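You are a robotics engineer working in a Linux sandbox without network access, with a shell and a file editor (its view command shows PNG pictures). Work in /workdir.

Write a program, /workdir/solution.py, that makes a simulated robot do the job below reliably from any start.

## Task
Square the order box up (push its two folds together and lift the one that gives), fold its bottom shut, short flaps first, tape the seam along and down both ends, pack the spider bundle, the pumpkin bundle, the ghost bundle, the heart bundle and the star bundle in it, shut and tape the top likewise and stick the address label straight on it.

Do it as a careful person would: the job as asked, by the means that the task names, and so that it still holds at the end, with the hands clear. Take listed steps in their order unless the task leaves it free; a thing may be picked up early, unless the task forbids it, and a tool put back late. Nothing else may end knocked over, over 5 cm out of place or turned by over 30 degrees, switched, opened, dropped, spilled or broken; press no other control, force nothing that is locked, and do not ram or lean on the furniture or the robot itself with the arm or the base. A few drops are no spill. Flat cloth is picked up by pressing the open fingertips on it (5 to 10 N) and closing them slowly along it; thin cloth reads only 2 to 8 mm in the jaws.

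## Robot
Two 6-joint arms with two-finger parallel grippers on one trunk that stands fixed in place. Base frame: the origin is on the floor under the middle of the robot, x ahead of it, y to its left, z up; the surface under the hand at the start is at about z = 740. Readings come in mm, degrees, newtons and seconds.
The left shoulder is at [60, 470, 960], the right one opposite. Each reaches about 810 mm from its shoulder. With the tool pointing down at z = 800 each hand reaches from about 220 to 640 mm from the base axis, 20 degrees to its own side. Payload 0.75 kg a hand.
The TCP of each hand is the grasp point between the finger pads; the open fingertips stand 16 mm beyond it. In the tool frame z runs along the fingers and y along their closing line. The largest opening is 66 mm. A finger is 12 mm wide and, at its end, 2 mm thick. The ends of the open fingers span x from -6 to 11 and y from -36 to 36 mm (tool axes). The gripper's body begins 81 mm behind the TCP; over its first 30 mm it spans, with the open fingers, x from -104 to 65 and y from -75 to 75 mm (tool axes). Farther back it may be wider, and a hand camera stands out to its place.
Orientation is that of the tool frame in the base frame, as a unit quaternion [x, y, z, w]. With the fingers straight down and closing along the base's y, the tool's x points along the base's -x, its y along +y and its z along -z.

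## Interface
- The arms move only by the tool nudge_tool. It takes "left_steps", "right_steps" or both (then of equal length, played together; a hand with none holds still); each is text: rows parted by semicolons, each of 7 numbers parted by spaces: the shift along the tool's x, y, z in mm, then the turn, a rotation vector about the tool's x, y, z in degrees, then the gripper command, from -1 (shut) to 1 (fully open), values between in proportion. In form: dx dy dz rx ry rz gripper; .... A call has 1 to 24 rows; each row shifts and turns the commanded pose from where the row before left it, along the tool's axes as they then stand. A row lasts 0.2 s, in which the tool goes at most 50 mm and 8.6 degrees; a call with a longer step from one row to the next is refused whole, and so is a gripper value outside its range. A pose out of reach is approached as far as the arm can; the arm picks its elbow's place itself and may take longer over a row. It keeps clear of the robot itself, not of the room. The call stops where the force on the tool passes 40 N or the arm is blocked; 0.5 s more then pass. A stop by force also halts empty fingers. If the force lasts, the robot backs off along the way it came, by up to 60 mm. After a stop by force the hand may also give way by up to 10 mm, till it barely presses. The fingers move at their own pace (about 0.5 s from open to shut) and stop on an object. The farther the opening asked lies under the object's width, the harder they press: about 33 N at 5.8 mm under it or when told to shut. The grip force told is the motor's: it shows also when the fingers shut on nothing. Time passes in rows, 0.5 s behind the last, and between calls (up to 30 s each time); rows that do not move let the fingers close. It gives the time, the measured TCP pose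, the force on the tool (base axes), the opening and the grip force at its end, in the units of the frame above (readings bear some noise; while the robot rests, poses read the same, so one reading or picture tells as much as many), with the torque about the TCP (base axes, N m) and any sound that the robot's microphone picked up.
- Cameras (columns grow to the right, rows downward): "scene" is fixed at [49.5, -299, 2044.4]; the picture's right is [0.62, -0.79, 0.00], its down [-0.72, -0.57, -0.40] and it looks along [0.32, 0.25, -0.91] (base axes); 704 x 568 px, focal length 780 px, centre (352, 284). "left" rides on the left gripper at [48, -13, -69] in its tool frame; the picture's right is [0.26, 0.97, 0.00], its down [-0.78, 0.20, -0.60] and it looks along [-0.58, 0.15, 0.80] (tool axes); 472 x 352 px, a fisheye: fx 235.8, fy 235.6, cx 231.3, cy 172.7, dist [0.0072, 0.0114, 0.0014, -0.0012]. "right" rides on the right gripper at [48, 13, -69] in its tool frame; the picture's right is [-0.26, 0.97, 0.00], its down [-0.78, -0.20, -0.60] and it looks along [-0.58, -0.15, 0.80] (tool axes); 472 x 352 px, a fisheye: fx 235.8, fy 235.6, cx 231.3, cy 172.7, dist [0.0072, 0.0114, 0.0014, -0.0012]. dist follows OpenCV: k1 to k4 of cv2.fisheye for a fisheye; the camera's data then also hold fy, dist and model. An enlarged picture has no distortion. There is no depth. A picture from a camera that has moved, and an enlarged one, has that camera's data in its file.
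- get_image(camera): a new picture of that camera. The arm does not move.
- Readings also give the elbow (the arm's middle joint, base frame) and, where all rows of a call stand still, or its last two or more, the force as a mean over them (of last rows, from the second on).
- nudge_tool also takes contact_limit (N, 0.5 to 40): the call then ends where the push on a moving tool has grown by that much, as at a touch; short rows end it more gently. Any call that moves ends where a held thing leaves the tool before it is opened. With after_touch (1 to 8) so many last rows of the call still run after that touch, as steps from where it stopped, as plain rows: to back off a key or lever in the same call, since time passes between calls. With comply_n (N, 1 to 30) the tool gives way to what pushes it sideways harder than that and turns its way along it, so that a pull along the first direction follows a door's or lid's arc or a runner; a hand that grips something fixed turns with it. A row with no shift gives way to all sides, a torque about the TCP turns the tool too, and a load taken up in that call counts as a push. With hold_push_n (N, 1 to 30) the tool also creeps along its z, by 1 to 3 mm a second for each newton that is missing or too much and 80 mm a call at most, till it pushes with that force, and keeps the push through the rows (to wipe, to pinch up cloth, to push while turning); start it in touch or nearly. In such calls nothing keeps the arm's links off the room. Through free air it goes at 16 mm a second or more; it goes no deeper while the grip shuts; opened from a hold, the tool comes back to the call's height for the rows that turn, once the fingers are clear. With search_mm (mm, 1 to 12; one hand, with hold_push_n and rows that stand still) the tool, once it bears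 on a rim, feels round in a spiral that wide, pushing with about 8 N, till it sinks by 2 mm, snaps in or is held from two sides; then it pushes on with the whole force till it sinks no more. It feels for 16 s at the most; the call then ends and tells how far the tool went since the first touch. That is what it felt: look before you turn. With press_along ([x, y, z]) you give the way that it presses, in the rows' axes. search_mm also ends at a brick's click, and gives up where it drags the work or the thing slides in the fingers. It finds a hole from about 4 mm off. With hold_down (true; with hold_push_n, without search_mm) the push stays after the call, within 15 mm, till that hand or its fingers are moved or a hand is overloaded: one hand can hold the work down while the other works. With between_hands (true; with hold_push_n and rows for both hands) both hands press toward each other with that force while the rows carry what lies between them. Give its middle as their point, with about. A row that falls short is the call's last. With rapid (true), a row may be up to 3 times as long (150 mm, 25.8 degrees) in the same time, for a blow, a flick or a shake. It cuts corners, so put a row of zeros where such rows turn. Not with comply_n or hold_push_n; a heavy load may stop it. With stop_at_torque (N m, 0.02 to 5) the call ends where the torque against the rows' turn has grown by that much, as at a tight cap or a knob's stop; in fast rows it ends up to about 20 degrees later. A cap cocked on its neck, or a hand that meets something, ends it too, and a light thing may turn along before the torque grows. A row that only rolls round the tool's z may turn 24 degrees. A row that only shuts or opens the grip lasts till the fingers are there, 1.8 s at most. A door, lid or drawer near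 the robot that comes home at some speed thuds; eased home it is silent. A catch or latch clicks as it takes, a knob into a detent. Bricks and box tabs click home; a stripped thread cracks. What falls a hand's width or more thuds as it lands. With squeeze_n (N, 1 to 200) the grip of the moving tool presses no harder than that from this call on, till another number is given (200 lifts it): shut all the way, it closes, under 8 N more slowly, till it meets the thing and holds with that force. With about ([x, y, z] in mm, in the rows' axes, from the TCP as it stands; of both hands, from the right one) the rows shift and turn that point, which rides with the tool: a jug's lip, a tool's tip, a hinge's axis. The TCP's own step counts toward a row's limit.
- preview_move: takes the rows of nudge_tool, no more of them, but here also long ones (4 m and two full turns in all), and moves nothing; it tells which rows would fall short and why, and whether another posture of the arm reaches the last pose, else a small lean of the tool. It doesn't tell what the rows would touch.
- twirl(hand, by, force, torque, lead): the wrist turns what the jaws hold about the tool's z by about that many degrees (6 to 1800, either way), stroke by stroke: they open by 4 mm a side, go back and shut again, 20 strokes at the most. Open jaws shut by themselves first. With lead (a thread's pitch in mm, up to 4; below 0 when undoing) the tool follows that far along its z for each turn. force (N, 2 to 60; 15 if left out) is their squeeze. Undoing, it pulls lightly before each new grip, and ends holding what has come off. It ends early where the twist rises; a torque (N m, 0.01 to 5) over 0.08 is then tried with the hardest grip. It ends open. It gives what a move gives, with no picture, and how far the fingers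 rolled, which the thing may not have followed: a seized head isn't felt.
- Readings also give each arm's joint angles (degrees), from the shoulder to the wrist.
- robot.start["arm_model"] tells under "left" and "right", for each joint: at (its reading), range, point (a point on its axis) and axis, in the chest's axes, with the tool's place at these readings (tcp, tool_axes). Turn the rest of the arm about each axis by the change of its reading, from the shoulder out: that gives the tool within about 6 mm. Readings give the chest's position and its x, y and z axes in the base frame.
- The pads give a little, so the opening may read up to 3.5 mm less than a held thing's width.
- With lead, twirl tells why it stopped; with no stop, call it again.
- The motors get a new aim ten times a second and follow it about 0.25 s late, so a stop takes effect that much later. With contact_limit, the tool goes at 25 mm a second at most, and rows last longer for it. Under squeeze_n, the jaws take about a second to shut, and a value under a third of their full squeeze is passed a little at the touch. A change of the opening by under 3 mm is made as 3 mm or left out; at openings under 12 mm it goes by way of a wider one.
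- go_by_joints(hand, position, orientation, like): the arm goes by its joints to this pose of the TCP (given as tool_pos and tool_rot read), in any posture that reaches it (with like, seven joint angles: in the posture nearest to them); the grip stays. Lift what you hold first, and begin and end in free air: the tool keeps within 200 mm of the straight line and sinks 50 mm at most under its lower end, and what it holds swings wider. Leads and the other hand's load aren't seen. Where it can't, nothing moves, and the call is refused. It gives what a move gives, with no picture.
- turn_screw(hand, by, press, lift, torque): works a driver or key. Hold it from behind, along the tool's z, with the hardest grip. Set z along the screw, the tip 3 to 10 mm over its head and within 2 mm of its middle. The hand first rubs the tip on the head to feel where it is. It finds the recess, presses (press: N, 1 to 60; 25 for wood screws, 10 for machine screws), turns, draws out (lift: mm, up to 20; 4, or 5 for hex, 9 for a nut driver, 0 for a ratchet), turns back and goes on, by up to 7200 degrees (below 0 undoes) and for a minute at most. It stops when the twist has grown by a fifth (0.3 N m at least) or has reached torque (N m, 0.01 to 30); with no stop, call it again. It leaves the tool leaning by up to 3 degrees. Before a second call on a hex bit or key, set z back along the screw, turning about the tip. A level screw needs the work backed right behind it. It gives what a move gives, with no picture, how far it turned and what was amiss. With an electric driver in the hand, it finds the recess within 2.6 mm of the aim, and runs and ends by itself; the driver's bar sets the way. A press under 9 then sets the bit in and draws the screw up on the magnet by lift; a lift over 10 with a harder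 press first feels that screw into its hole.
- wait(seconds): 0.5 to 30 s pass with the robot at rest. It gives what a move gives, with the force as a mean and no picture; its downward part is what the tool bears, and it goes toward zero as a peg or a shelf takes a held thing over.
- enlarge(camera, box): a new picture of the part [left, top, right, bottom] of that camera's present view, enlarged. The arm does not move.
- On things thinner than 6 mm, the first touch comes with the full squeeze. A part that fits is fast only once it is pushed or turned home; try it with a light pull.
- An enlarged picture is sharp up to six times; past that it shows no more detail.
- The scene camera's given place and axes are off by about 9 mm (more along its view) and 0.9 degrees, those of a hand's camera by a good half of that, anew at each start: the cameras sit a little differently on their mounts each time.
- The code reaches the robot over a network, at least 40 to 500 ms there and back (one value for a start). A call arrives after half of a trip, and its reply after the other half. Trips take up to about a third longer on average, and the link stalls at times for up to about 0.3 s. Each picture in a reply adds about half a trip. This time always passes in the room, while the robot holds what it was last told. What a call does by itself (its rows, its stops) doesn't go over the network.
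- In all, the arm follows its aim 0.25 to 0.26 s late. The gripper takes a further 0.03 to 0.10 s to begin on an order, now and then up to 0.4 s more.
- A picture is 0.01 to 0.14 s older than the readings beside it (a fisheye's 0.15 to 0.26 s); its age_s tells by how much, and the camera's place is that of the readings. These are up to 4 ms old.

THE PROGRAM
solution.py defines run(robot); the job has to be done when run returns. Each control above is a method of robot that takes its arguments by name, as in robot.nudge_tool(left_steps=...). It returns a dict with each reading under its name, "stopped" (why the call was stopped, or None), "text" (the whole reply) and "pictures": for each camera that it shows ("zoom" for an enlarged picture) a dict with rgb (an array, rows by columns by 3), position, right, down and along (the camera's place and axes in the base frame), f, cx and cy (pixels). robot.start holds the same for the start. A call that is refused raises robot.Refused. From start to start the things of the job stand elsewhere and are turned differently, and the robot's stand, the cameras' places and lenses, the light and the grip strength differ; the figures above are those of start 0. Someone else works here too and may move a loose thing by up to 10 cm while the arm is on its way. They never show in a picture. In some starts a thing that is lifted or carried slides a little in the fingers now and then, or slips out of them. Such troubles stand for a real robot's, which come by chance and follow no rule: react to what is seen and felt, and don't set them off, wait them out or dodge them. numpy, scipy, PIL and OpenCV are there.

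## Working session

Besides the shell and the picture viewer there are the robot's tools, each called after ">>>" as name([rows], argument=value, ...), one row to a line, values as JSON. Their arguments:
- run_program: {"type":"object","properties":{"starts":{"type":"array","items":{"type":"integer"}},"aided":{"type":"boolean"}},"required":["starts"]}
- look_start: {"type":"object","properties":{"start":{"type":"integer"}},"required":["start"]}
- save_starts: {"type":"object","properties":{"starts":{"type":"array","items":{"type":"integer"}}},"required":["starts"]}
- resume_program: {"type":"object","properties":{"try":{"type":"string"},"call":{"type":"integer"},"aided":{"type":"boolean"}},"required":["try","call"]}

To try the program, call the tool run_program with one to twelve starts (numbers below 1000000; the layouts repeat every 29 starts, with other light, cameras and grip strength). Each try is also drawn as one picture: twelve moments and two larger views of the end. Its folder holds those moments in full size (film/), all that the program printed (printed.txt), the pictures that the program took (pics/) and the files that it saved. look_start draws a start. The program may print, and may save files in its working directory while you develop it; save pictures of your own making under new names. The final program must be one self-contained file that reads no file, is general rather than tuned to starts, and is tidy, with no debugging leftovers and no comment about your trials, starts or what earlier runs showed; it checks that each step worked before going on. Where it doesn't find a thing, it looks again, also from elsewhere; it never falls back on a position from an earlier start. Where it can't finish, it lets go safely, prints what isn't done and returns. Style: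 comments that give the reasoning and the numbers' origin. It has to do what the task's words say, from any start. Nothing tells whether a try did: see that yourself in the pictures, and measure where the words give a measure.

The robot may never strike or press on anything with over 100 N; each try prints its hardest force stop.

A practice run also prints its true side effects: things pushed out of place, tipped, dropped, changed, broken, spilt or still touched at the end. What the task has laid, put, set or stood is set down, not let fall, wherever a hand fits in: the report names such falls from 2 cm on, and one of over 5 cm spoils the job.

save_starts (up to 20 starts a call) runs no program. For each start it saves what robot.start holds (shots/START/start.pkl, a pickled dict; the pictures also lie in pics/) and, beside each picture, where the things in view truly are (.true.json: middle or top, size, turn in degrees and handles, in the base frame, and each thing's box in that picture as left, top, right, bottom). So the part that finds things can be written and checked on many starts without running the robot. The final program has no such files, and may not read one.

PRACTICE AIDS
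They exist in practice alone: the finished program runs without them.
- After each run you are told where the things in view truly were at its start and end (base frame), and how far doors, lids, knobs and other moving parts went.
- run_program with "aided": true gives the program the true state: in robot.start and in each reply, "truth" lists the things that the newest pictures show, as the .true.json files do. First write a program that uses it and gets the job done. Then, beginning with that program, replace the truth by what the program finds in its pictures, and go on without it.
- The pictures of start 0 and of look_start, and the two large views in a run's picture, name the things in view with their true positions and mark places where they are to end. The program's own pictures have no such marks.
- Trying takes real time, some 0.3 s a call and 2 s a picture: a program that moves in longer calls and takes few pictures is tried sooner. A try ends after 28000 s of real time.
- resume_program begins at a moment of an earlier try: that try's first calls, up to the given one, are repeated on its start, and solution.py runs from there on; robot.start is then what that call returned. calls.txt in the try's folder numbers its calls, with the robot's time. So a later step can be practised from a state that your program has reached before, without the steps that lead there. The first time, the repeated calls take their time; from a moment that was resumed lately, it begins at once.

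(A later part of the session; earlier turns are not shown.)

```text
truly, at the end (base frame, mm): order box middle [435.0, -17.0, 787.0], turned -51.0 degrees; address label middle [411.0, -46.0, 835.0], turned 39.0 degrees; folded orange t-shirt middle [430.0, -735.0, 771.0], turned -89.0 degrees; folded orange t-shirt middle [440.0, -731.0, 750.0], turned -91.0 degrees; red tape gun middle [440.0, -498.0, 769.0], turned 6.0 degrees; lock ring middle [553.0, 710.0, 758.0], turned -90.0 degrees; mounting parts board middle [550.0, 745.0, 757.0], turned -90.0 degrees; spacer ring middle [485.0, 430.0, 764.0], turned -90.0 degrees; carriage plate middle [618.0, 745.0, 766.0], turned -90.0 degrees
truly, parts that move: order box front bottom flap turns from 90 (shut) to 0 (open) degrees: 0 at the start, -0.3 to 90.4 on the way, 90 at the end; order box left bottom flap turns from 90 (shut) to 0 (open) degrees: 0 at the start, -40.5 to 139.4 on the way, 89.7 at the end; order box back bottom flap turns from 90 (shut) to 0 (open) degrees: 0 at the start, -6.3 to 90.4 on the way, 90 at the end; order box left wall turns from 90 (shut) to 0 (open) degrees: 2 at the start, 2 to 135 on the way, 89 at the end; order box back wall turns from 90 (shut) to 0 (open) degrees: 178 at the start, 45 to 178 on the way, 91 at the end; order box left top flap turns from 90 (shut) to 0 (open) degrees: 0 at the start, -23.9 to 131.6 on the way, 90 at the end; order box front top flap turns from 90 (shut) to 0 (open) degrees: 0 at the start, -0.5 to 90.3 on the way, 90.3 at the end; order box back top flap turns from 90 (shut) to 0 (open) degrees: 0 at the start, -0.2 to 90.3 on the way, 89.7 at the end
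The box is packed, taped and labelled.

start 222: the program ran to its end; ended at 1465 s after 671 calls; force stops 0; side effects: none; picture: runs/088_start222/film.png
truly, at the start (base frame, mm): order box middle [463.0, -9.0, 742.0], turned -91.0 degrees; spider bundle middle [544.0, 229.0, 769.0], turned -97.0 degrees; order box inside top [424.0, -8.0, 818.0], turned -91.0 degrees; pumpkin bundle middle [459.0, 287.0, 769.0], turned -97.0 degrees; ghost bundle middle [446.0, 194.0, 769.0], turned -97.0 degrees; heart bundle middle [364.0, 299.0, 769.0], turned -97.0 degrees; star bundle middle [352.0, 206.0, 769.0], turned -97.0 degrees; address label middle [654.0, -234.0, 815.0], turned -113.0 degrees; order box back bottom flap middle [377.0, -157.0, 751.0], turned to 0.0 degrees (shut 90.0, open 0.0); order box front bottom flap middle [379.0, -8.0, 742.0], turned to 0.0 degrees (shut 90.0, open 0.0); order box left bottom flap middle [384.0, 28.0, 748.0], turned to 0.0 degrees (shut 90.0, open 0.0); order box back wall middle [461.0, -159.0, 751.0], turned to 178.0 degrees (shut 90.0, open 0.0); order box left wall middle [464.0, 26.0, 748.0], turned to 2.0 degrees (shut 90.0, open 0.0); order picking board middle [450.0, 241.0, 747.0], turned -97.0 degrees; order box back top flap middle [544.0, -160.0, 751.0], turned to 0.0 degrees (shut 90.0, open 0.0); order box front top flap middle [547.0, -10.0, 742.0], turned to 0.0 degrees (shut 90.0, open 0.0)
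truly, at the end (base frame, mm): order box middle [411.0, -16.0, 787.0], turned -46.0 degrees; address label middle [385.0, -43.0, 835.0], turned 43.0 degrees; folded orange t-shirt middle [480.0, -685.0, 771.0], turned -89.0 degrees; folded orange t-shirt middle [490.0, -681.0, 750.0], turned -91.0 degrees; spacer ring middle [535.0, 480.0, 764.0], turned -90.0 degrees; red tape gun middle [448.0, -357.0, 769.0], turned 19.0 degrees
truly, parts that move: order box back bottom flap turns from 90 (shut) to 0 (open) degrees: 0 at the start, -7.2 to 90.4 on the way, 90 at the end; order box front bottom flap turns from 90 (shut) to 0 (open) degrees: 0 at the start, -1.9 to 90.4 on the way, 90 at the end; order box left bottom flap turns from 90 (shut) to 0 (open) degrees: 0 at the start, -40.1 to 140.6 on the way, 89.7 at the end; order box back wall turns from 90 (shut) to 0 (open) degrees: 178 at the start, 45 to 178 on the way, 90.6 at the end; order box left wall turns from 90 (shut) to 0 (open) degrees: 2 at the start, 2 to 135 on the way, 89.4 at the end; order box back top flap turns from 90 (shut) to 0 (open) degrees: 0 at the start, -0.4 to 90.3 on the way, 89.7 at the end; order box front top flap turns from 90 (shut) to 0 (open) degrees: 0 at the start, -0.6 to 90.3 on the way, 90.3 at the end; order box left top flap turns from 90 (shut) to 0 (open) degrees: 0 at the start, -24.3 to 131.6 on the way, 90 at the end
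The box is packed, taped and labelled.

start 223: the program ran to its end; ended at 1597 s after 702 calls; force stops 0; side effects: none; picture: runs/088_start223/film.png
truly, at the start (base frame, mm): order box middle [411.0, -187.0, 742.0], turned -113.0 degrees; spider bundle middle [531.0, 97.0, 769.0], turned -91.0 degrees; order box inside top [375.0, -172.0, 818.0], turned -113.0 degrees; pumpkin bundle middle [439.0, 145.0, 769.0], turned -91.0 degrees; ghost bundle middle [438.0, 51.0, 769.0], turned -91.0 degrees; heart bundle middle [344.0, 146.0, 769.0], turned -91.0 degrees; star bundle middle [343.0, 52.0, 769.0], turned -91.0 degrees; address label middle [579.0, -416.0, 815.0], turned -68.0 degrees; order box back top flap middle [430.0, -358.0, 751.0], turned to 0.0 degrees (shut 90.0, open 0.0); order box back wall middle [353.0, -325.0, 751.0], turned to 178.0 degrees (shut 90.0, open 0.0); order box front top flap middle [488.0, -220.0, 742.0], turned to 0.0 degrees (shut 90.0, open 0.0); order picking board middle [436.0, 98.0, 747.0], turned -91.0 degrees; order box back bottom flap middle [275.0, -292.0, 751.0], turned to 0.0 degrees (shut 90.0, open 0.0); order box left top flap middle [498.0, -186.0, 748.0], turned to 0.0 degrees (shut 90.0, open 0.0); order box left wall middle [425.0, -155.0, 748.0], turned to 2.0 degrees (shut 90.0, open 0.0); order box front bottom flap middle [334.0, -154.0, 742.0], turned to 0.0 degrees (shut 90.0, open 0.0)
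truly, at the end (base frame, mm): order box middle [360.0, -62.0, 787.0], turned -32.0 degrees; order box inside top [319.0, -127.0, 748.0], turned -32.0 degrees; address label middle [341.0, -95.0, 835.0], turned 58.0 degrees; red tape gun middle [442.0, -581.0, 769.0], turned 2.0 degrees; folded orange t-shirt middle [430.0, -835.0, 771.0], turned -89.0 degrees; folded orange t-shirt middle [440.0, -831.0, 750.0], turned -91.0 degrees; large washer middle [553.0, 680.0, 762.0], turned -90.0 degrees; lock ring middle [553.0, 610.0, 758.0], turned -90.0 degrees; mounting parts board middle [550.0, 645.0, 757.0], turned -90.0 degrees; carriage plate middle [618.0, 645.0, 766.0], turned -90.0 degrees; reindeer leg piece middle [598.0, 810.0, 782.0], turned -90.0 degrees
truly, parts that move: order box back top flap turns from 90 (shut) to 0 (open) degrees: 0 at the start, 0 to 90.4 on the way, 89.7 at the end; order box back wall turns from 90 (shut) to 0 (open) degrees: 178 at the start, 45 to 178 on the way, 90.6 at the end; order box front top flap turns from 90 (shut) to 0 (open) degrees: 0 at the start, -0.9 to 90.4 on the way, 90.3 at the end; order box back bottom flap turns from 90 (shut) to 0 (open) degrees: 0 at the start, -5.7 to 90.5 on the way, 90 at the end; order box left top flap turns from 90 (shut) to 0 (open) degrees: 0 at the start, -25.9 to 131.6 on the way, 90 at the end; order box left wall turns from 90 (shut) to 0 (open) degrees: 2 at the start, 2 to 135 on the way, 89.4 at the end; order box front bottom flap turns from 90 (shut) to 0 (open) degrees: 0 at the start, -0.8 to 90.5 on the way, 90 at the end; order box left bottom flap turns from 90 (shut) to 0 (open) degrees: 0 at the start, -39.5 to 141.2 on the way, 89.7 at the end
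The box is packed, taped and labelled.

start 224: the program ran to its end; ended at 1452 s after 681 calls; force stops 0; side effects: none; picture: runs/088_start224/film.png
truly, at the start (base frame, mm): order box middle [479.0, -51.0, 742.0], turned -70.0 degrees; spider bundle middle [532.0, 210.0, 769.0], turned -88.0 degrees; order box inside top [441.0, -64.0, 818.0], turned -70.0 degrees; pumpkin bundle middle [439.0, 254.0, 769.0], turned -88.0 degrees; ghost bundle middle [442.0, 160.0, 769.0], turned -88.0 degrees; heart bundle middle [344.0, 251.0, 769.0], turned -88.0 degrees; star bundle middle [347.0, 157.0, 769.0], turned -88.0 degrees; address label middle [652.0, -331.0, 815.0], turned -89.0 degrees; order picking board middle [437.0, 207.0, 747.0], turned -88.0 degrees; dust cap middle [535.0, 360.0, 760.0], turned -90.0 degrees; order box left bottom flap middle [391.0, -45.0, 748.0], turned to 0.0 degrees (shut 90.0, open 0.0); order box front bottom flap middle [400.0, -79.0, 742.0], turned to 0.0 degrees (shut 90.0, open 0.0); spacer ring middle [535.0, 430.0, 764.0], turned -90.0 degrees; focus lens middle [600.0, 360.0, 763.0], turned -90.0 degrees; order box left wall middle [467.0, -18.0, 748.0], turned to 2.0 degrees (shut 90.0, open 0.0); order box back bottom flap middle [450.0, -220.0, 751.0], turned to 0.0 degrees (shut 90.0, open 0.0)
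truly, at the end (base frame, mm): order box middle [460.0, -44.0, 787.0], turned -52.0 degrees; order box inside top [399.0, -91.0, 748.0], turned -52.0 degrees; address label middle [430.0, -70.0, 835.0], turned 38.0 degrees; folded orange t-shirt middle [480.0, -735.0, 771.0], turned -89.0 degrees; folded orange t-shirt middle [490.0, -731.0, 750.0], turned -91.0 degrees; air coupler middle [535.0, 710.0, 770.0], turned -90.0 degrees; red tape gun middle [454.0, -429.0, 769.0], turned -10.0 degrees; lock ring middle [603.0, 710.0, 758.0], turned -90.0 degrees; mounting parts board middle [600.0, 745.0, 757.0], turned -90.0 degrees; spacer ring middle [535.0, 430.0, 764.0], turned -90.0 degrees
truly, parts that move: order box left bottom flap turns from 90 (shut) to 0 (open) degrees: 0 at the start, -37.3 to 140.6 on the way, 89.7 at the end; order box front bottom flap turns from 90 (shut) to 0 (open) degrees: 0 at the start, -1.5 to 90.4 on the way, 90 at the end; order box left wall turns from 90 (shut) to 0 (open) degrees: 2 at the start, 2 to 135 on the way, 89.3 at the end; order box back bottom flap turns from 90 (shut) to 0 (open) degrees: 0 at the start, -5.4 to 90.4 on the way, 90 at the end; order box back wall turns from 90 (shut) to 0 (open) degrees: 178 at the start, 45 to 178 on the way, 90.7 at the end; order box left top flap turns from 90 (shut) to 0 (open) degrees: 0 at the start, -23.6 to 131.6 on the way, 90 at the end; order box front top flap turns from 90 (shut) to 0 (open) degrees: 0 at the start, -0.2 to 90.3 on the way, 90.3 at the end; order box back top flap turns from 90 (shut) to 0 (open) degrees: 0 at the start, -0.1 to 90.3 on the way, 89.7 at the end
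The box is packed, taped and labelled.

start 225: the program ran to its end; ended at 1383 s after 679 calls; force stops 0; side effects: none; picture: runs/088_start225/film.png
truly, at the start (base frame, mm): order box middle [511.0, 10.0, 742.0], turned -118.0 degrees; spider bundle middle [318.0, 255.0, 769.0], turned 95.0 degrees; order box inside top [476.0, 29.0, 818.0], turned -118.0 degrees; pumpkin bundle middle [414.0, 217.0, 769.0], turned 95.0 degrees; ghost bundle middle [406.0, 310.0, 769.0], turned 95.0 degrees; heart bundle middle [509.0, 225.0, 769.0], turned 95.0 degrees; star bundle middle [500.0, 319.0, 769.0], turned 95.0 degrees; address label middle [614.0, -194.0, 815.0], turned -109.0 degrees; dust cap middle [535.0, 460.0, 760.0], turned -90.0 degrees; order picking board middle [413.0, 264.0, 747.0], turned 95.0 degrees; spacer ring middle [535.0, 530.0, 764.0], turned -90.0 degrees; focus lens middle [600.0, 460.0, 763.0], turned -90.0 degrees; lens parts board middle [600.0, 495.0, 751.0], turned -90.0 degrees; seal ring middle [600.0, 530.0, 763.0], turned -90.0 degrees; air nozzle middle [665.0, 460.0, 775.0], turned -90.0 degrees; order box back bottom flap middle [367.0, -83.0, 751.0], turned to 0.0 degrees (shut 90.0, open 0.0)
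truly, at the end (base frame, mm): order box middle [383.0, 23.0, 787.0], turned -40.0 degrees; address label middle [360.0, -10.0, 835.0], turned 50.0 degrees; folded orange t-shirt middle [480.0, -635.0, 771.0], turned -89.0 degrees; folded orange t-shirt middle [490.0, -631.0, 750.0], turned -91.0 degrees; spacer ring middle [535.0, 530.0, 764.0], turned -90.0 degrees; air coupler middle [535.0, 810.0, 770.0], turned -90.0 degrees; dust cap middle [535.0, 460.0, 760.0], turned -90.0 degrees; red tape gun middle [458.0, -376.0, 769.0], turned -5.0 degrees; seal ring middle [600.0, 530.0, 763.0], turned -90.0 degrees
truly, parts that move: order box back bottom flap turns from 90 (shut) to 0 (open) degrees: 0 at the start, -7.8 to 90.4 on the way, 90 at the end; order box back wall turns from 90 (shut) to 0 (open) degrees: 178 at the start, 45 to 178 on the way, 90.6 at the end; order box front bottom flap turns from 90 (shut) to 0 (open) degrees: 0 at the start, -0.6 to 90.4 on the way, 90 at the end; order box left bottom flap turns from 90 (shut) to 0 (open) degrees: 0 at the start, -40.8 to 140.4 on the way, 89.7 at the end; order box back top flap turns from 90 (shut) to 0 (open) degrees: 0 at the start, 0 to 90.3 on the way, 89.7 at the end; order box left wall turns from 90 (shut) to 0 (open) degrees: 2 at the start, 2 to 135 on the way, 89.4 at the end; order box left top flap turns from 90 (shut) to 0 (open) degrees: 0 at the start, -24.9 to 131.6 on the way, 90 at the end; order box front top flap turns from 90 (shut) to 0 (open) degrees: 0 at the start, -0.1 to 90.3 on the way, 90.3 at the end
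Trying again, because the fingers meet nothing.
The box is packed, taped and labelled.

start 241: the program ran to its end; ended at 1449 s after 697 calls; force stops 0; side effects: none; picture: runs/088_start241/film.png
truly, at the start (base frame, mm): spider bundle middle [348.0, 57.0, 769.0], turned -179.0 degrees; order box inside top [535.0, -129.0, 818.0], turned -159.0 degrees; pumpkin bundle middle [394.0, 150.0, 769.0], turned -179.0 degrees; ghost bundle middle [300.0, 148.0, 769.0], turned -179.0 degrees; heart bundle middle [393.0, 245.0, 769.0], turned -179.0 degrees; star bundle middle [299.0, 243.0, 769.0], turned -179.0 degrees; address label middle [632.0, -390.0, 815.0], turned -90.0 degrees; order picking board middle [347.0, 152.0, 747.0], turned -179.0 degrees; dust cap middle [535.0, 260.0, 760.0], turned -90.0 degrees; order box back bottom flap middle [379.0, -141.0, 751.0], turned to 0.0 degrees (shut 90.0, open 0.0); order box right bottom flap middle [348.0, -157.0, 744.0], turned to -0.0 degrees (shut 90.0, open 0.0); spacer ring middle [535.0, 330.0, 764.0], turned -90.0 degrees; focus lens middle [600.0, 260.0, 763.0], turned -90.0 degrees; order box back wall middle [409.0, -219.0, 751.0], turned to 178.0 degrees (shut 90.0, open 0.0); lens parts board middle [600.0, 295.0, 751.0], turned -90.0 degrees; seal ring middle [600.0, 330.0, 763.0], turned -90.0 degrees
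truly, at the end (base frame, mm): order box middle [433.0, -218.0, 787.0], turned -72.0 degrees; spider bundle middle [391.0, -240.0, 759.0], turned -166.0 degrees; order box inside top [360.0, -242.0, 748.0], turned -72.0 degrees; pumpkin bundle middle [421.0, -293.0, 762.0], turned -70.0 degrees; ghost bundle middle [378.0, -166.0, 762.0], turned -70.0 degrees; heart bundle middle [349.0, -319.0, 762.0], turned -162.0 degrees; star bundle middle [348.0, -64.0, 755.0], turned -122.0 degrees; address label middle [632.0, -390.0, 815.0], turned -90.0 degrees; red tape gun middle [462.0, -562.0, 769.0], turned 0.0 degrees; red dot pointer middle [535.0, 680.0, 772.0], turned -90.0 degrees; air coupler middle [535.0, 610.0, 770.0], turned -90.0 degrees; order box right top flap middle [395.0, -351.0, 867.0], turned to 0.6 degrees (shut 90.0, open 0.0); folded orange t-shirt middle [480.0, -835.0, 771.0], turned -89.0 degrees; folded orange t-shirt middle [490.0, -831.0, 750.0], turned -91.0 degrees; order box right wall middle [395.0, -352.0, 787.0], turned to 87.4 degrees (shut 90.0, open 0.0); order box back top flap middle [289.0, -272.0, 871.0], turned to -0.1 degrees (shut 90.0, open 0.0)
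truly, parts that move: order box back bottom flap turns from 90 (shut) to 0 (open) degrees: 0 at the start, -6.1 to 90.8 on the way, 90 at the end; order box right bottom flap turns from 90 (shut) to 0 (open) degrees: -0 at the start, -0 to 135.9 on the way, 89.7 at the end; order box back wall turns from 90 (shut) to 0 (open) degrees: 178 at the start, 45 to 178 on the way, 92.6 at the end; order box back top flap turns from 90 (shut) to 0 (open) degrees: 0 at the start, -0.1 to 3.5 on the way, -0.1 at the end; order box front bottom flap turns from 90 (shut) to 0 (open) degrees: 0 at the start, -0.3 to 90.8 on the way, 90 at the end; order box left bottom flap turns from 90 (shut) to 0 (open) degrees: 0 at the start, -37.2 to 142.4 on the way, 89.7 at the end; order box left wall turns from 90 (shut) to 0 (open) degrees: 2 at the start, 2 to 135 on the way, 87.4 at the end; order box right wall turns from 90 (shut) to 0 (open) degrees: 2 at the start, 2 to 135 on the way, 87.4 at the end
Trying again, because the right hand cannot turn on to [ 311. -195.  805.].
Trying again, because the right hand cannot turn on to [ 311. -195.  805.].
Trying again, because the right hand cannot turn on to [ 310. -194.  805.].
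Trying again, because the right hand cannot turn on to [ 311. -195.  805.].
Stopped, because the right hand cannot turn on to [ 310. -194.  805.]. Not done: pack the star bundle, fold the top shut, tape the top, stick the label on.
```

```bash
cd /workdir; cat src/8_job.py | sed -n 1,84p; grep -n "    def " src/8_job.py; for s in 216 217 220 241; do ls runs/088_start$s/pics | grep png | tail -14 | tr '\n' ' '; echo; done
```

```text
# ---------------------------------------------------------------- the job

def carried(pose, old, new):
    """Where a pose gets to when what it belongs to slides from one place to another."""
    R = spin(2, new[2] - old[2])
    return pose.but(p=R @ (pose.p - level(old)) + level(new), R=R @ pose.R)


def with_flaps(*angles):
    return [{'flaps': np.array(four, float)} for four in angles]


SEAM = [(u, 1.5 * CARD) for u in range(-108, 109, 9)]
END_WALL = HALF_LONG + CARD
ON_WALL = END_WALL + ROLLER_RADIUS


class Job(Planning):
    def __init__(self, robot):
        super().__init__(robot)
        self.stand = self.packing = self.spot = None        # where the flaps are folded, the box packed, bundles handed over
        self.grasp, self.twist = HANGING, 0                 # the gun's pose in the tool's axes, and its twist there
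        self.aside, self.drift, self.sunk = 0, ZERO, 0      # the roller's aim beside the seam, and corrections to it

    def steps(self):
        return [('find the things', self.survey),
                ('square the box up', self.square_up),
                ('stand it bottom up', lambda: self.again(self.stand_up, [{'lying': True}, {'lying': False}])),
                ('fold the bottom shut', self.fold_flaps),
                ('tape the bottom', self.tape_seam),
                ('turn the box over', self.turn_over),
                *[(f'pack the {bundle.name} bundle', functools.partial(self.pack, bundle)) for bundle in BUNDLES],
                ('fold the top shut', self.fold_flaps),
                ('tape the top', self.tape_seam),
                ('stick the label on', self.stick_label)]

    # ------------------------------------------------------------ when something goes wrong

    def back_off(self):
        """Stop pushing, let go of the box, and draw the hands back and up. What they carry stays in them."""
        for hand in ('right', 'left'):
            arm = self.arm[hand]
            empty = arm.load is None
            pose = arm.pose.but(gap=min(arm.width + 20, OPEN) if empty and arm.width > 1.5 else 0)
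            back = pose.moved(5 * Z - 20 * empty * pose.R[:, 2])
            above = back.moved(max(self.top.c[2] + 110 - (back.p + back.R @ arm.contact)[2], 0) * Z)
            for goal in (pose, back, above):
                with contextlib.suppress(Trouble):
                    self.go(mm=12, rest=3, touching=True, **{hand: goal})

    def again(self, step, shapes=({},), times=3):
        """Try a step until it works. After a failure the box is sought anew, in the shapes that it may now have."""
        for _ in range(times - 1):
            try:
                return step()
            except Trouble as trouble:
                print(f'Trying again, because {trouble}.')
                log(f'{trouble}; trying again', [f.name for f in traceback.extract_tb(trouble.__traceback__)][1:4])
                self.back_off()
                self.find_box(shapes)
        return step()

    def lay_down(self, hand, path, above=75, gap=OPEN):
        """Lower what the hand carries along a path, and let go of it."""
        arm, path = self.arm[hand], [pose.but(gap=0) for pose in path]
        self.to(**{hand: path[0].moved(above * Z)})
        self.settle(hand, mm=3)
        self.go(mm=12, touching=True, **{hand: path[0].moved(15 * Z)})
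        self.go(mm=5, touching=True, **{hand: path})
        self.grip(**{hand: gap})
        arm.carry(None)
        self.go(mm=15, **{hand: arm.aim.moved(max(above, 90) * Z)})

    def give_up(self):
        """Put back what the hands carry, and take them out of the way."""
        self.back_off()
        for hand, arm in self.arm.items():
            with contextlib.suppress(Trouble):
                if arm.load is not None:
                    self.lay_down(hand, arm.way_back, 130)
                self.park(hand)

    # ------------------------------------------------------------ squaring

19:    def __init__(self, robot):
25:    def steps(self):
39:    def back_off(self):
51:    def again(self, step, shapes=({},), times=3):
63:    def lay_down(self, hand, path, above=75, gap=OPEN):
74:    def give_up(self):
85:    def square_up(self):
90:        def attempt():
107:    def make_room(self):
115:            def tips(place, shear, up, push=0):
129:    def set_stop(self, *hands):
142:    def open_folds(self, seam):
147:        def tips(out, push, lift=0):
173:    def catch_fold(self):
186:    def bend_walls(self):
222:    def stand_up(self):
228:        def lying():
231:        def held(depth):
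253:    def fold_flaps(self):
255:        def attempt():
268:    def lock_square(self):
288:    def pinch_short_flaps(self, *hands):
293:    def fold_short_flaps(self):
296:        def tips(angles, off=0):
316:    def fold_long_flaps(self):
322:        def over(hand, angle, up=0, force=0):
325:        def start(hand, most):
367:    def tape_seam(self):
394:    def take_gun(self):
428:    def hold_gun(self, grasp):
432:    def put_gun_back(self):
438:    def see_gun(self, mm, deg):
444:        def changed(x):
448:        def solids_at(x):
460:    def twist_gun(self, deg):
467:    def roller(self):
472:    def lead_roller(self, u, heights, lean, force=0):
478:    def roll(self, u, z, lean=8, force=0):
490:    def press_end(self, side, lean, *heights):
503:    def hold_flaps(self):
511:    def tape_right_end(self):
536:    def tape_along(self):
546:    def tape_left_end(self):
566:    def bare_spots(self):
577:    def take_corners(self, z, slope, force):
584:    def leave_corners(self, site, slope, rolled, up):
588:    def slide_box(self, new):
601:    def turn_over(self):
607:        def bottom_up():
614:        def attempt():
632:    def carry_open_box(self, new):
640:            def at_flaps(up, bent=False, gap=None):
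663:    def pack(self, bundle):
664:        def attempt():
684:    def locate_bundles(self):
690:        def on_board(points):
693:        def find(views):
716:    def in_box(self, bundle):
726:    def take_bundle(self, hand, bundle, place, z, grip):
757:    def hand_over(self, bundle, place, z):
762:        def poses(place, flip, lean, tilt, turned):
768:        def worth(flip, lean, tilt, turned):
780:    def stow(self, bundle, place):
803:    def stick_label(self):
808:    def take_label(self):
830:    def see_label(self):
836:        def solids_at(x):
845:    def lay_label(self):
857:        def held(u, up, gap=0):
869:    def rub_label(self):
880:        def find(views):
455_left.png 459_left.png 462_left.png 465_right.png 475_scene.png 477_left.png 480_right.png 484_zoom.png 485_zoom.png 487_left.png 490_left.png 493_left.png 497_left.png 500_right.png 
202_right.png 203_zoom.png 213_scene.png 215_left.png 218_right.png 223_left.png 224_right.png 225_zoom.png 235_scene.png 237_left.png 240_right.png 245_left.png 246_right.png 247_zoom.png 
552_left.png 555_left.png 558_left.png 562_right.png 572_scene.png 574_left.png 577_right.png 581_zoom.png 582_zoom.png 584_left.png 587_left.png 590_left.png 593_left.png 597_right.png 
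672_zoom.png 673_zoom.png 677_right.png 686_right.png 687_left.png 688_zoom.png 702_scene.png 704_left.png 718_zoom.png 719_zoom.png 723_right.png 732_right.png 733_left.png 734_zoom.png 
```

```bash
cd /workdir; cat src/6_look.py; grep -n "def refine_bundle" -B3 -A75 src/2_vision.py
```

```text
# ---------------------------------------------------------------- keeping track of the things

CAMERAS = (*HANDS, 'scene')


class Looking(Motion):
    """Knows where the things are, and takes the hands round them. Places are (x, y, yaw)."""

    def __init__(self, robot):
        super().__init__(robot, Rig())
        self.box = Box()
        self.table_edge = self.board = self.gun = self.label = None
        self.unpacked = list(BUNDLES)
        self.bundles = {}           # where they were seen: the place, and the height of the top

    @property
    def place(self):
        return self.rig.x[Rig.PART['box']]

    @place.setter
    def place(self, place):
        self.rig.x[Rig.PART['box']] = place

    @property
    def flat(self):
        return Site.of(self.place, TABLE)

    @property
    def top(self):
        return Site.of(self.place, self.box.middle(self.place)[2] + SHORT_HINGE)

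    def things(self):
        return ROOM.plus(self.box.panels(self.place))

    def neighbours(self):
        near, board = Solids.of([PLATE, FAR_SIDE]), BOARD.plus(BUNDLE_ZONE) if self.unpacked else BOARD
        for solids, place in ((board, self.board), (GUN, self.gun), (FEEDER.plus(LABEL), self.label)):
            near = near.plus(at_place(solids, place))
        return near

    def to(self, **poses):
        """Travel there, one hand after the other. If one still stands at the other's goal, it goes first."""
        def in_the_way(hand):
            return self.clearances(hand, self.arm[hand].posture(poses[hand]), Solids.of([PLATE]))[-1] < 10

        for hand in sorted(poses, key=in_the_way):
            self.travel(hand, poses[hand], self.things())

    def park(self, *hands):
        """Out to the sides, and farther back if the arm would still hide some of the table from the scene camera."""
        eye = self.overview.told.p
        rays = unit(grid(range(280, 621, 20), range(-560, 381, 20), [TABLE + 50]) - eye)

        def hidden(hand, pose):
            middles, radii = self.arm[hand].balls(self.rig.joints(hand, pose), OPEN, bare=True)
            return (norm(np.cross(rays[:, None], middles - eye)) < radii + 14).any(1).mean()

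        for hand in hands:
            gap = OPEN if self.arm[hand].load is None else 0
            poses = [Pose(np.array([x, y * SIDE[hand], 1000]), frame(-Z, y=Y), gap) for x, y in ((270, 660), (190, 740), (90, 770))]
            self.to(**{hand: min(poses, key=lambda pose: max(hidden(hand, pose), 0.04))})

    def look_from(self, hand, target, distance, **wishes):
        self.to(**{hand: self.vantage(hand, target, distance, self.things(), **wishes)})
        return self.view(hand)

    def glance(self, hand, target, distance, **wishes):
        """The same, with the hand out of the other one's way afterward."""
        view = self.look_from(hand, target, distance, **wishes)
        self.park(hand)
        return view

    def box_views(self, *cameras):
        return [self.view(camera, self.box.middle(self.place)) for camera in cameras]

    def look(self, *cameras, **doubts):
        """Fit the box in pictures from these cameras; tells whether it was found."""
        return fit_box(self.rig, self.box, self.box_views(*cameras), **doubts).good

    def see(self, *cameras, **doubts):
        if not self.look(*cameras, **doubts):
            raise Trouble('the box does not look as it should')

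    def approach(self, poses, *cameras, **doubts):
        """Bring hands near the box and look at it from there, also with these other cameras.
        If it has been moved meanwhile, go after it."""
        for _ in range(3):
            planned, goals = self.place, poses()
            self.to(**goals)
            self.see(*goals, *cameras, 'scene', moved=(6, 2), **doubts)
            if norm(self.place - planned) < 20:
                return
        raise Trouble('the box does not stay where it is')

    def find_box(self, shapes):
        """Look anew from all sides, and take whichever of these shapes of the box fits best."""
        self.park(*HANDS)
        views = [self.view('scene')]
        for hand in (hand for hand in HANDS if self.arm[hand].load is None):
            views.append(self.glance(hand, self.box.middle(self.place), 380))
        for moved in ((60, 15), (220, 45)):
            found = []
            for shape in shapes:
                rig, box = copy.deepcopy((self.rig, self.box))
                vars(box).update(shape)
                for view in views:
                    view.eye = rig.eye(view)
                fit = fit_box(rig, box, views, moved=moved, shear=8, flaps=8)
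                if fit.good:
                    found.append((fit.share - fit.surprise / 500, rig.x, rig.covariance, box))
            if found:
                _, self.rig.x, self.rig.covariance, self.box = max(found, key=lambda item: item[0])
                say('found', self.place, vars(self.box))
                return
        raise Trouble('the box is not to be found')

    def seek(self, name, find, least, hand, target, views=None):
        """What find makes of the views, once its score is at least that. Till then, add views from round the target."""
        if views is None:
            self.park(*HANDS)
            views = [self.view('scene')]
        shifts = [ZERO, 120 * Y, -120 * Y, 90 * X]
        while True:
            found, score = find(views)
            log('seek', name, len(found) if isinstance(found, dict) else found, '%.2f' % score)
            if score >= least:
                return found
            if not shifts:
                raise Trouble(f'the {name} is not to be found')
            with contextlib.suppress(OutOfReach):
                views = [*views, self.glance(hand, target + shifts.pop(0), 400, steep=65)]

    def seek_gun(self, views=None):
        self.gun = self.seek('tape gun', find_gun, 0.4, 'right', RIGHT_PART, views)

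    def seek_label(self, views=None):
        self.label = self.seek('label', find_label, 0.5, 'right', RIGHT_PART, views)

    def survey(self):
        """Find the things. The flat box, seen from very different postures, measures the arms' errors on the way."""
        self.place = *MIDDLE_PART[:2], -90
        self.place = self.seek('flat box', find_flat_box, 0.45, 'right', MIDDLE_PART)
        overview, sides = self.view('scene'), {}
        self.look('scene', shear=0.1, flaps=0.3, tilt=0.2)
        for hand, part in zip(HANDS, (LEFT_PART, RIGHT_PART)):
            views = [self.look_from(hand, self.box.middle(self.place), distance, wish=wish) for wish, distance in (
                ((50, 60, 90), 420), ((-40, 40, -80), 330), ((0, 90, 0), 380), ((-60, 80, 40), 330))]
            sides[hand] = self.look_from(hand, part, 400, steep=65)
            self.rig.see_fingers([*views, sides[hand]])
            for view in views:
                view.eye = self.rig.eye(view)
                fit_box(self.rig, self.box, [view], shear=0.1, flaps=0.3, tilt=0.2)
            if hand == 'left':
                self.park(hand)
        for view in (overview, *sides.values()):
            view.eye = self.rig.eye(view)
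        self.table_edge = find_table_edge([overview])
        self.board = self.seek('picking board', lambda views: find_board(views, self.box.panels(self.place)), 0.25,
                               'left', LEFT_PART, [overview, sides['left']])
        self.seek_gun([overview, sides['right']])
        self.seek_label([overview, sides['right']])

    def tape_at(self, views, spots):
        """For spots (u, z) on the tape's line round the box: by how much they are more orange than the card 45 mm to
        the side, in the view that shows it best. Tape gives 0.4 or more; a spot that no view shows gives NaN."""
        points = np.array([[self.top.at(u, e, z) for u, z in spots] for e in (-12, 12, -45, 45)])
        hues = [log_ratio(view.sample(view.pixels(points)), 0, 2) for view in views]
        lead = np.fmax.reduce([np.fmax(*hue[:2]) - np.fmax(*hue[2:]) for hue in hues])
        log('tape', (10 * lead).round())
        return lead
```

View /workdir/runs/088_start217/film.png

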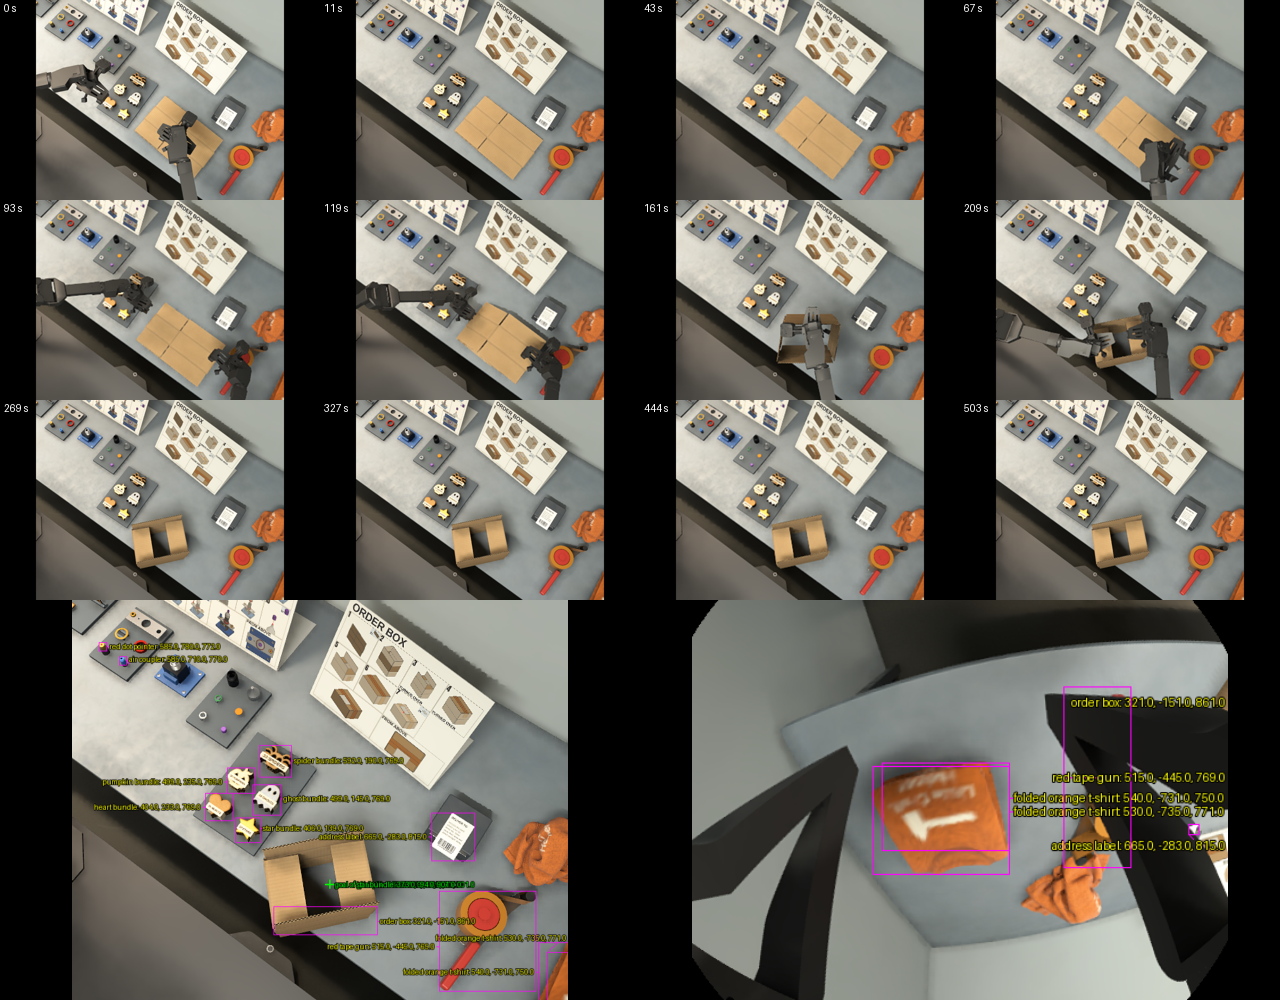

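```bash
cd /workdir; sed -n 253,366p src/8_job.py; sed -n 663,802p src/8_job.py; ls dev | tr '\n' ' '; tail -60 runs/088_start217/calls.txt | cut -c1-150
```

```text
    def fold_flaps(self):
        """Fold whichever flaps of the upper end still stand, the short ones first."""
        def attempt():
            if self.box.flaps[[1, 3]].max() < 10:
                if self.box.far_flaps:
                    self.carry_open_box(self.choose_stand(self.top.c[2]))
                else:
                    self.lock_square()
            if self.box.flaps[[1, 3]].min() < 55:
                self.fold_short_flaps()
            if self.box.flaps[[0, 2]].min() < 30:
                self.fold_long_flaps()

        self.again(attempt, with_flaps((0, 0, 0, 0), (0, 17, 0, -17), (0, 30, 0, 30), (0, 80, 0, 80), (18, 85, 18, 85), (45, 88, 45, 88)), 5)

    def lock_square(self):
        """A short flap that leans in by 16 degrees keeps the tube square, but only a square tube lets it in.
        So both are gripped, which squares it, and the right one is bent in while the left hand makes way."""
        self.approach(lambda: {hand: pose.but(gap=50) for hand, pose in astride_short_flaps(self.top, 12, 115).items()}, shear=3)
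        top = self.top
        self.go(**astride_short_flaps(top, 8, 88))
        self.go(mm=12, **astride_short_flaps(top, 4, 50))
        self.pinch_short_flaps(*HANDS)
        peek()
        if norm(self.place - self.stand) > 25:
            top = Site.of(self.stand, top.c[2])
            self.go(mm=8, deg=3, touching=True, **astride_short_flaps(top, 4, 54))
            self.place = self.stand
        self.go(deg=4, touching=True, **both([astride_short_flaps(top, angle, 50) for angle in (10, 20, 30, 42)]))
        peek()
        self.grip(left=OPEN, right=OPEN)
        self.go(**astride_short_flaps(top, 25, 115))
        self.box.shear, self.box.flaps = 89, np.array([0, 17, 0, -17.0])
        self.see(*CAMERAS, moved=(20, 8), shear=3, flaps=(3, 8, 3, 8))

    def pinch_short_flaps(self, *hands):
        self.grip(**dict.fromkeys(hands, 0))
        if not all(1 < self.arm[hand].width < 7 for hand in hands):
            raise Trouble('the fingers have missed a short flap')

    def fold_short_flaps(self):
        """Card springs back by some 50 degrees, so the flaps are pushed on into the box, to 130, and left there a
        while to creep. Both go at once: one alone would slide the box."""
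        def tips(angles, off=0):
            return {hand: on_short_flap(self.top, hand, angle, off) for hand, angle in zip(HANDS, np.broadcast_to(angles, 2))}

        begin = np.minimum(self.box.flaps[[3, 1]], 17)
        # The tips come down well outside the flaps, whose lean is known to 10 degrees only.
        self.approach(lambda: {hand: pose.moved(45 * Z) for hand, pose in tips(begin, 32).items()})
        self.go(**tips(begin, 30))
        self.settle(*HANDS, mm=4)
        self.go(mm=6, touching=True, **both([tips(angles) for angles in (*np.linspace(begin, (40, 40), 5), *range(50, 101, 10))]))
        peek()
        # The flaps may meet the bundles before the end, which does no harm.
        with contextlib.suppress(Stopped):
            self.go(mm=6, touching=True, **both([tips(angle) for angle in (110, 120, 130)]))
        peek()
        self.call('wait', seconds=20)
        self.go(mm=8, touching=True, **both([tips(angle, 1) for angle in range(120, 59, -10)]))
        self.go(**{hand: pose.moved(40 * Z) for hand, pose in tips(50, 25).items()})
        self.box.flaps = np.array([0, 80, 0, 80.0])
        self.see(*CAMERAS, moved=(20, 8), flaps=(3, 6, 3, 6))

    def fold_long_flaps(self):
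        """The long flaps jam on short ones that stand up at all. So the right hand holds these down until the far
        flap lies over them, and then fetches the near one. One hand always presses the box on the table."""
        self.approach(lambda: {'left': over_long_flap(self.top, 'left', 0, 50), 'right': between_short_flaps(self.top, 85, 33)})
        top, begin = self.top, dict(zip(HANDS, np.clip(self.box.flaps[[2, 0]], 0, 30)))

        def over(hand, angle, up=0, force=0):
            return over_long_flap(top, hand, angle, up, force, self.long_flap_slant(top, hand)[0])

        def start(hand, most):
            self.go(**{hand: over(hand, begin[hand], 10)})
            self.go(mm=5, touching=True, **{hand: [over(hand, angle, force=10) for angle in np.linspace(begin[hand] + 3, most, 5)]})
            peek()
            # A flap that gives easily lets the finger sink below its aim; one that jams holds it up.
            if self.arm[hand].pose.p[2] - self.arm[hand].aim.p[2] > 8:
                raise Trouble('a long flap jams')

        self.go(right=between_short_flaps(top, 60, 33))
        self.settle('right')
        self.go(mm=10, touching=True, right=between_short_flaps(top, 1, 33))
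        self.grip(right=60)
        self.go(mm=5, touching=True, right=between_short_flaps(top, -15, 60))
        peek()
        start('left', 42)
        self.grip(right=33)
        self.go(mm=15, right=between_short_flaps(top, 100, 33).moved(-13 * top.e))
        self.box.flaps = np.array([0, 88, 42, 88], float)
        self.to(right=over('right', begin['right'], 35))
        start('right', 45)
        # Bent that far, a flap stays at about 18 degrees, and a fingertip on its face can take it on from there.
        for hand, flap in (('right', 0), ('left', 2)):
            self.go(mm=9, touching=True, **{hand: [over(hand, 30), over(hand, 18, 28)]})
            self.box.flaps[flap] = 18
            self.to(**{hand: on_long_flap(top, hand, 15, 30).moved(25 * Z)})
            self.go(mm=12, **{hand: on_long_flap(top, hand, 15, 10)})
            self.go(mm=6, touching=True, **{hand: [on_long_flap(top, hand, angle, force=np.interp(angle, (15, 45, 81, 92), (0, 7, 7, 11)))
                                                   for angle in range(15, 93, 11)]})
            self.box.flaps[flap] = 90
            peek()
        if self.lag(*HANDS) > 16:
            raise Trouble('the long flaps do not shut')
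        self.call('wait', seconds=15)
        self.go(mm=8, touching=True, **both([{hand: on_long_flap(top, hand, angle, off) for hand in HANDS}
                                             for angle, off in ((88, 0), (75, 0), (60, 0), (45, 3), (45, 45))]))
        self.box.flaps = np.array([45, 88, 45, 88.0])
        self.see(*CAMERAS, moved=(20, 8), flaps=(10, 2, 10, 2))
        if self.box.flaps[[0, 2]].min() < 25:
            raise Trouble('a long flap has sprung back')

    # ------------------------------------------------------------ taping

    def pack(self, bundle):
        def attempt():
            for hand, arm in self.arm.items():
                # After a failure, a bundle that is still held goes back to where it was taken, for a fresh grip.
                if arm.load is not None and arm.width > 15:
                    self.lay_down(hand, arm.way_back)
                arm.carry(None)
            if apart(self.place, self.packing) > 14:
                self.packing, self.spot = self.choose_packing(stay=True)
                self.carry_open_box(self.packing)
            if bundle not in self.bundles:
                self.locate_bundles()
            if bundle in self.unpacked:
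                place, z = self.bundles.pop(bundle)
                if norm(place[:2] - self.spot[:2]) > 25 or abs(wrap(place[2] + bundle.closing - self.spot[2], 180)) > 20:
                    place = self.hand_over(bundle, place, z)
                self.stow(bundle, place)
                self.unpacked.remove(bundle)

        self.again(attempt, times=5)

    def locate_bundles(self):
        """Find those that are not packed yet. One that has slipped may lie anywhere on its way, or in the box already."""
        self.park(*HANDS)
        box, board, middle = at_place(OPEN_BOX, self.place), at_place(BOARD, self.board), (self.board + self.spot) / 2
        views = [self.view('scene', level(place) + (TABLE + 30) * Z) for place in (self.board, self.spot)]

        def on_board(points):
            return board.distance(level(points) + (TABLE + 5) * Z) < 10

        def find(views):
            """A hand's view is used alone: it would not join up with others on a top that lies lower than the plan."""
            views = views if views[-1].camera == 'scene' else views[-1:]
            plan, found = Plan(views, [*middle[:2], BOARD_TOP + BUNDLE_HEIGHT], (520, 680), 1.3, box), {}
            image = np.where(on_board(plan.points), bundle_on_dark(plan), bundle_on_table(plan))
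            image[plan.points[..., 0] < self.table_edge] = np.nan
            for bundle, (place, score) in find_bundles(plan, image, self.unpacked).items():
                z = (BOARD_TOP if on_board(place) else TABLE) + BUNDLE_HEIGHT
                # Seen whole, they score over 0.5, and other things mostly under 0.3.
                # A match in between has to make up for it when it is refined.
                place = refine_bundle(views, bundle, place, z, 0.19 if score > 0.45 else 0.42, box) if score > 0.3 else None
                log('locate', bundle.name, place, z, true_thing(bundle.name + ' bundle'))
                if place is not None:
                    found[bundle] = place, z
            return found, self.unpacked[0] in found

        try:
            self.bundles = self.seek('next bundle', find, True, 'left', level(middle) + TABLE * Z, views)
        except Trouble:
            if not self.in_box(self.unpacked[0]):
                raise
            del self.unpacked[0]

    def in_box(self, bundle):
        """Whether the right camera sees that bundle on the floor of the box, besides those packed before."""
        floor = level(self.place) + (TABLE + 2 * CARD + BUNDLE_HEIGHT) * Z
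        view = self.glance('right', floor, 290, steep=78)
        packed = [other for other in BUNDLES if other not in self.unpacked]
        plan = Plan([view], floor, (520, 680), 1.3)
        place, score = find_bundles(plan, bundle_on_dark(plan), [*packed, bundle])[bundle]
        log('in box', place, score)
        return score > 0.4 and norm(place[:2] - floor[:2]) < HALF_LONG

    def take_bundle(self, hand, bundle, place, z, grip):
        """grip gives the hand's pose for a place of the bundle, whose top is at z. The hand's own camera has the last word."""
        arm = self.arm[hand]
        for _ in range(3):
            expected, pose = place, grip(place)
            self.to(**{hand: pose.moved(-80 * pose.R[:, 2])})
            view = self.view(hand)
            place = refine_bundle([view], bundle, expected, z)
            log('seen', bundle.name, place, true_thing(bundle.name + ' bundle'))
            if place is None:
                raise Trouble(f'the {bundle.name} bundle is not where it was')
            shot_bundle(view, bundle, place, z)
            if norm(place[:2] - expected[:2]) < 20:
                break
        pose = grip(place)
        self.go(mm=15, **{hand: pose.moved(-35 * pose.R[:, 2])})
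        self.settle(hand, mm=2)
        self.go(mm=8, **{hand: pose})
        self.settle(hand, mm=3)
        if self.lag(hand) > 7:
            raise Trouble(f'a finger has landed on the {bundle.name} bundle')
        self.grip(**{hand: 0})
        # Their widths are 35 to 54 mm.
        if arm.width < 28:
            raise Trouble(f'the fingers have missed the {bundle.name} bundle')
        arm.carry(np.array([[0, 0, 3, 42.0]]), [pose])
        self.go(mm=15, **{hand: arm.aim.moved(70 * Z)})
        log('held', arm.width, true_thing(bundle.name + ' bundle'))
        if arm.width < 28:
            raise Trouble(f'the {bundle.name} bundle has slipped out')

    def hand_over(self, bundle, place, z):
        """The left hand brings a bundle to the spot, leaning as far as its reach asks for. Gives its place there.
        So far out it is less exact than the right one, so it takes the bundle deeper."""
        things = Solids.of([PLATE]).plus(self.box.panels(self.place))

        def poses(place, flip, lean, tilt, turned):
            """Taking it from there, and leaving it."""
            depth = 19 - abs(tilt) / 5
            return (on_bundle(bundle, place, z, flip, lean, tilt=tilt, depth=depth),
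                    on_bundle(bundle, self.spot + [0, 0, turned - bundle.closing], TABLE + BUNDLE_HEIGHT - 1, flip, lean, depth=depth))

        def worth(flip, lean, tilt, turned):
            """A tilt takes up some of the opening, which has only 11 mm to spare."""
            taking, leaving = poses(place, flip, lean, tilt, turned)
            ease = self.ease([('left', pose) for pose in (taking, taking.moved(70 * Z), leaving)], things)
            return min(ease, 9) - abs(tilt) / 5 - abs(lean - PACKING_LEAN) / 20

        way = max(itertools.product((0, 180), (0, 12, 23, 35, 45), range(-25, 26, 5), (0, 180)), key=lambda way: worth(*way))
        log('how', way, worth(*way))
        self.take_bundle('left', bundle, place, z, lambda place: poses(place, *way)[0])
        self.lay_down('left', [poses(place, *way)[1]])
        return self.spot + [0, 0, way[-1] - bundle.closing]

    def stow(self, bundle, place):
        """The right hand takes it from the spot and sets it on the floor of the box. That arm then hides the box from
        the scene camera, and the bundle hides it from its own, so the left one watches."""
        arm, flip = self.arm['right'], 180 * (cos(place[2] + bundle.closing - self.spot[2]) < 0)
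        self.to(left=watching(self.box.middle(self.place)))
        self.take_bundle('right', bundle, place, TABLE + BUNDLE_HEIGHT, lambda place: on_bundle(bundle, place, TABLE + BUNDLE_HEIGHT, flip))
        self.approach(lambda: {'right': in_slot(self.place, bundle, flip).moved(190 * Z)}, 'left')
        slot = in_slot(self.place, bundle, flip)
        for up in (160, 70):
            self.go(mm=15, right=slot.moved(up * Z))
            self.settle('right')
        self.go(mm=12, touching=True, right=slot.moved(15 * Z))
        self.go(mm=5, touching=True, right=slot)
        if arm.width < 28 or self.lag('right') > 14:
            raise Trouble(f'the {bundle.name} bundle does not go in')
        self.grip(right=OPEN)
        arm.carry(None)
        self.go(mm=15, right=slot.moved(190 * Z).but(gap=OPEN))
        peek()
        log('stowed', true_in_box(self, bundle.name + ' bundle'))

    # ------------------------------------------------------------ the label

an_ident.py b1.py b2.py b3.py b4.py b5.py b6.py b7.py b8.py base.py bdata.py bot0.py bot1.py c1.py c2.py cal.pkl cal1.py cal2.py dry.py e1.py e2.py e3.py ed.py fit0.py folds.py g1.py g2.py gf.py gf2.py gt.py gun.py guns.json hooks.py lay.py lb.py lb1.py lb2.py lb3.py lb4.py lb5.py left.py mock.py mock_more.py o1.py o2.py o3.py o4.py o5.py o6.py o7.py o8.py o9.py off.py p1.py picof.py pk.py q1.py q10.py q2.py q3.py q4.py q5.py q6.py q7.py q8.py q9.py r1.py r2.py r3.py r4.py reach.py rolls.py s.py strip.py sv.py sw.py t1.py t10.py t11.py t2.py t3.py t4.py t5.py t6.py t7.py t8.py t9.py tb.py top.py truecam.py u1.py u2.py vis.py 157 327.0 s get_image
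158 331.8 s nudge_tool
159 331.9 s get_image
160 336.6 s nudge_tool
161 339.7 s nudge_tool
162 339.8 s get_image
163 342.9 s nudge_tool
164 358.4 s nudge_tool
165 363.9 s nudge_tool
166 364.0 s get_image
167 364.2 s get_image
168 364.4 s enlarge
169 366.9 s nudge_tool
170 368.7 s nudge_tool
171 370.1 s nudge_tool
172 371.6 s nudge_tool
173 373.3 s nudge_tool
174 374.7 s nudge_tool
175 379.5 s nudge_tool
176 384.9 s nudge_tool
177 385.0 s get_image
178 389.8 s nudge_tool
179 389.9 s get_image
180 394.6 s nudge_tool
181 397.7 s nudge_tool
182 397.8 s get_image
183 400.9 s nudge_tool
184 417.9 s nudge_tool
185 423.4 s nudge_tool
186 423.5 s get_image
187 423.7 s get_image
188 423.9 s enlarge
189 426.5 s nudge_tool
190 428.3 s nudge_tool
191 429.7 s nudge_tool
192 431.2 s nudge_tool
193 432.8 s nudge_tool
194 434.2 s nudge_tool
195 439.1 s nudge_tool
196 444.5 s nudge_tool
197 444.7 s get_image
198 449.4 s nudge_tool
199 449.5 s get_image
200 454.3 s nudge_tool
201 457.3 s nudge_tool
202 457.4 s get_image
203 460.5 s nudge_tool
204 476.4 s nudge_tool
205 481.9 s nudge_tool
206 482.0 s get_image
207 482.2 s get_image
208 482.5 s enlarge
209 485.0 s nudge_tool
210 486.9 s nudge_tool
211 488.3 s nudge_tool
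212 489.7 s nudge_tool
213 491.4 s nudge_tool
214 492.8 s nudge_tool
215 497.6 s nudge_tool
216 503.1 s nudge_tool
```

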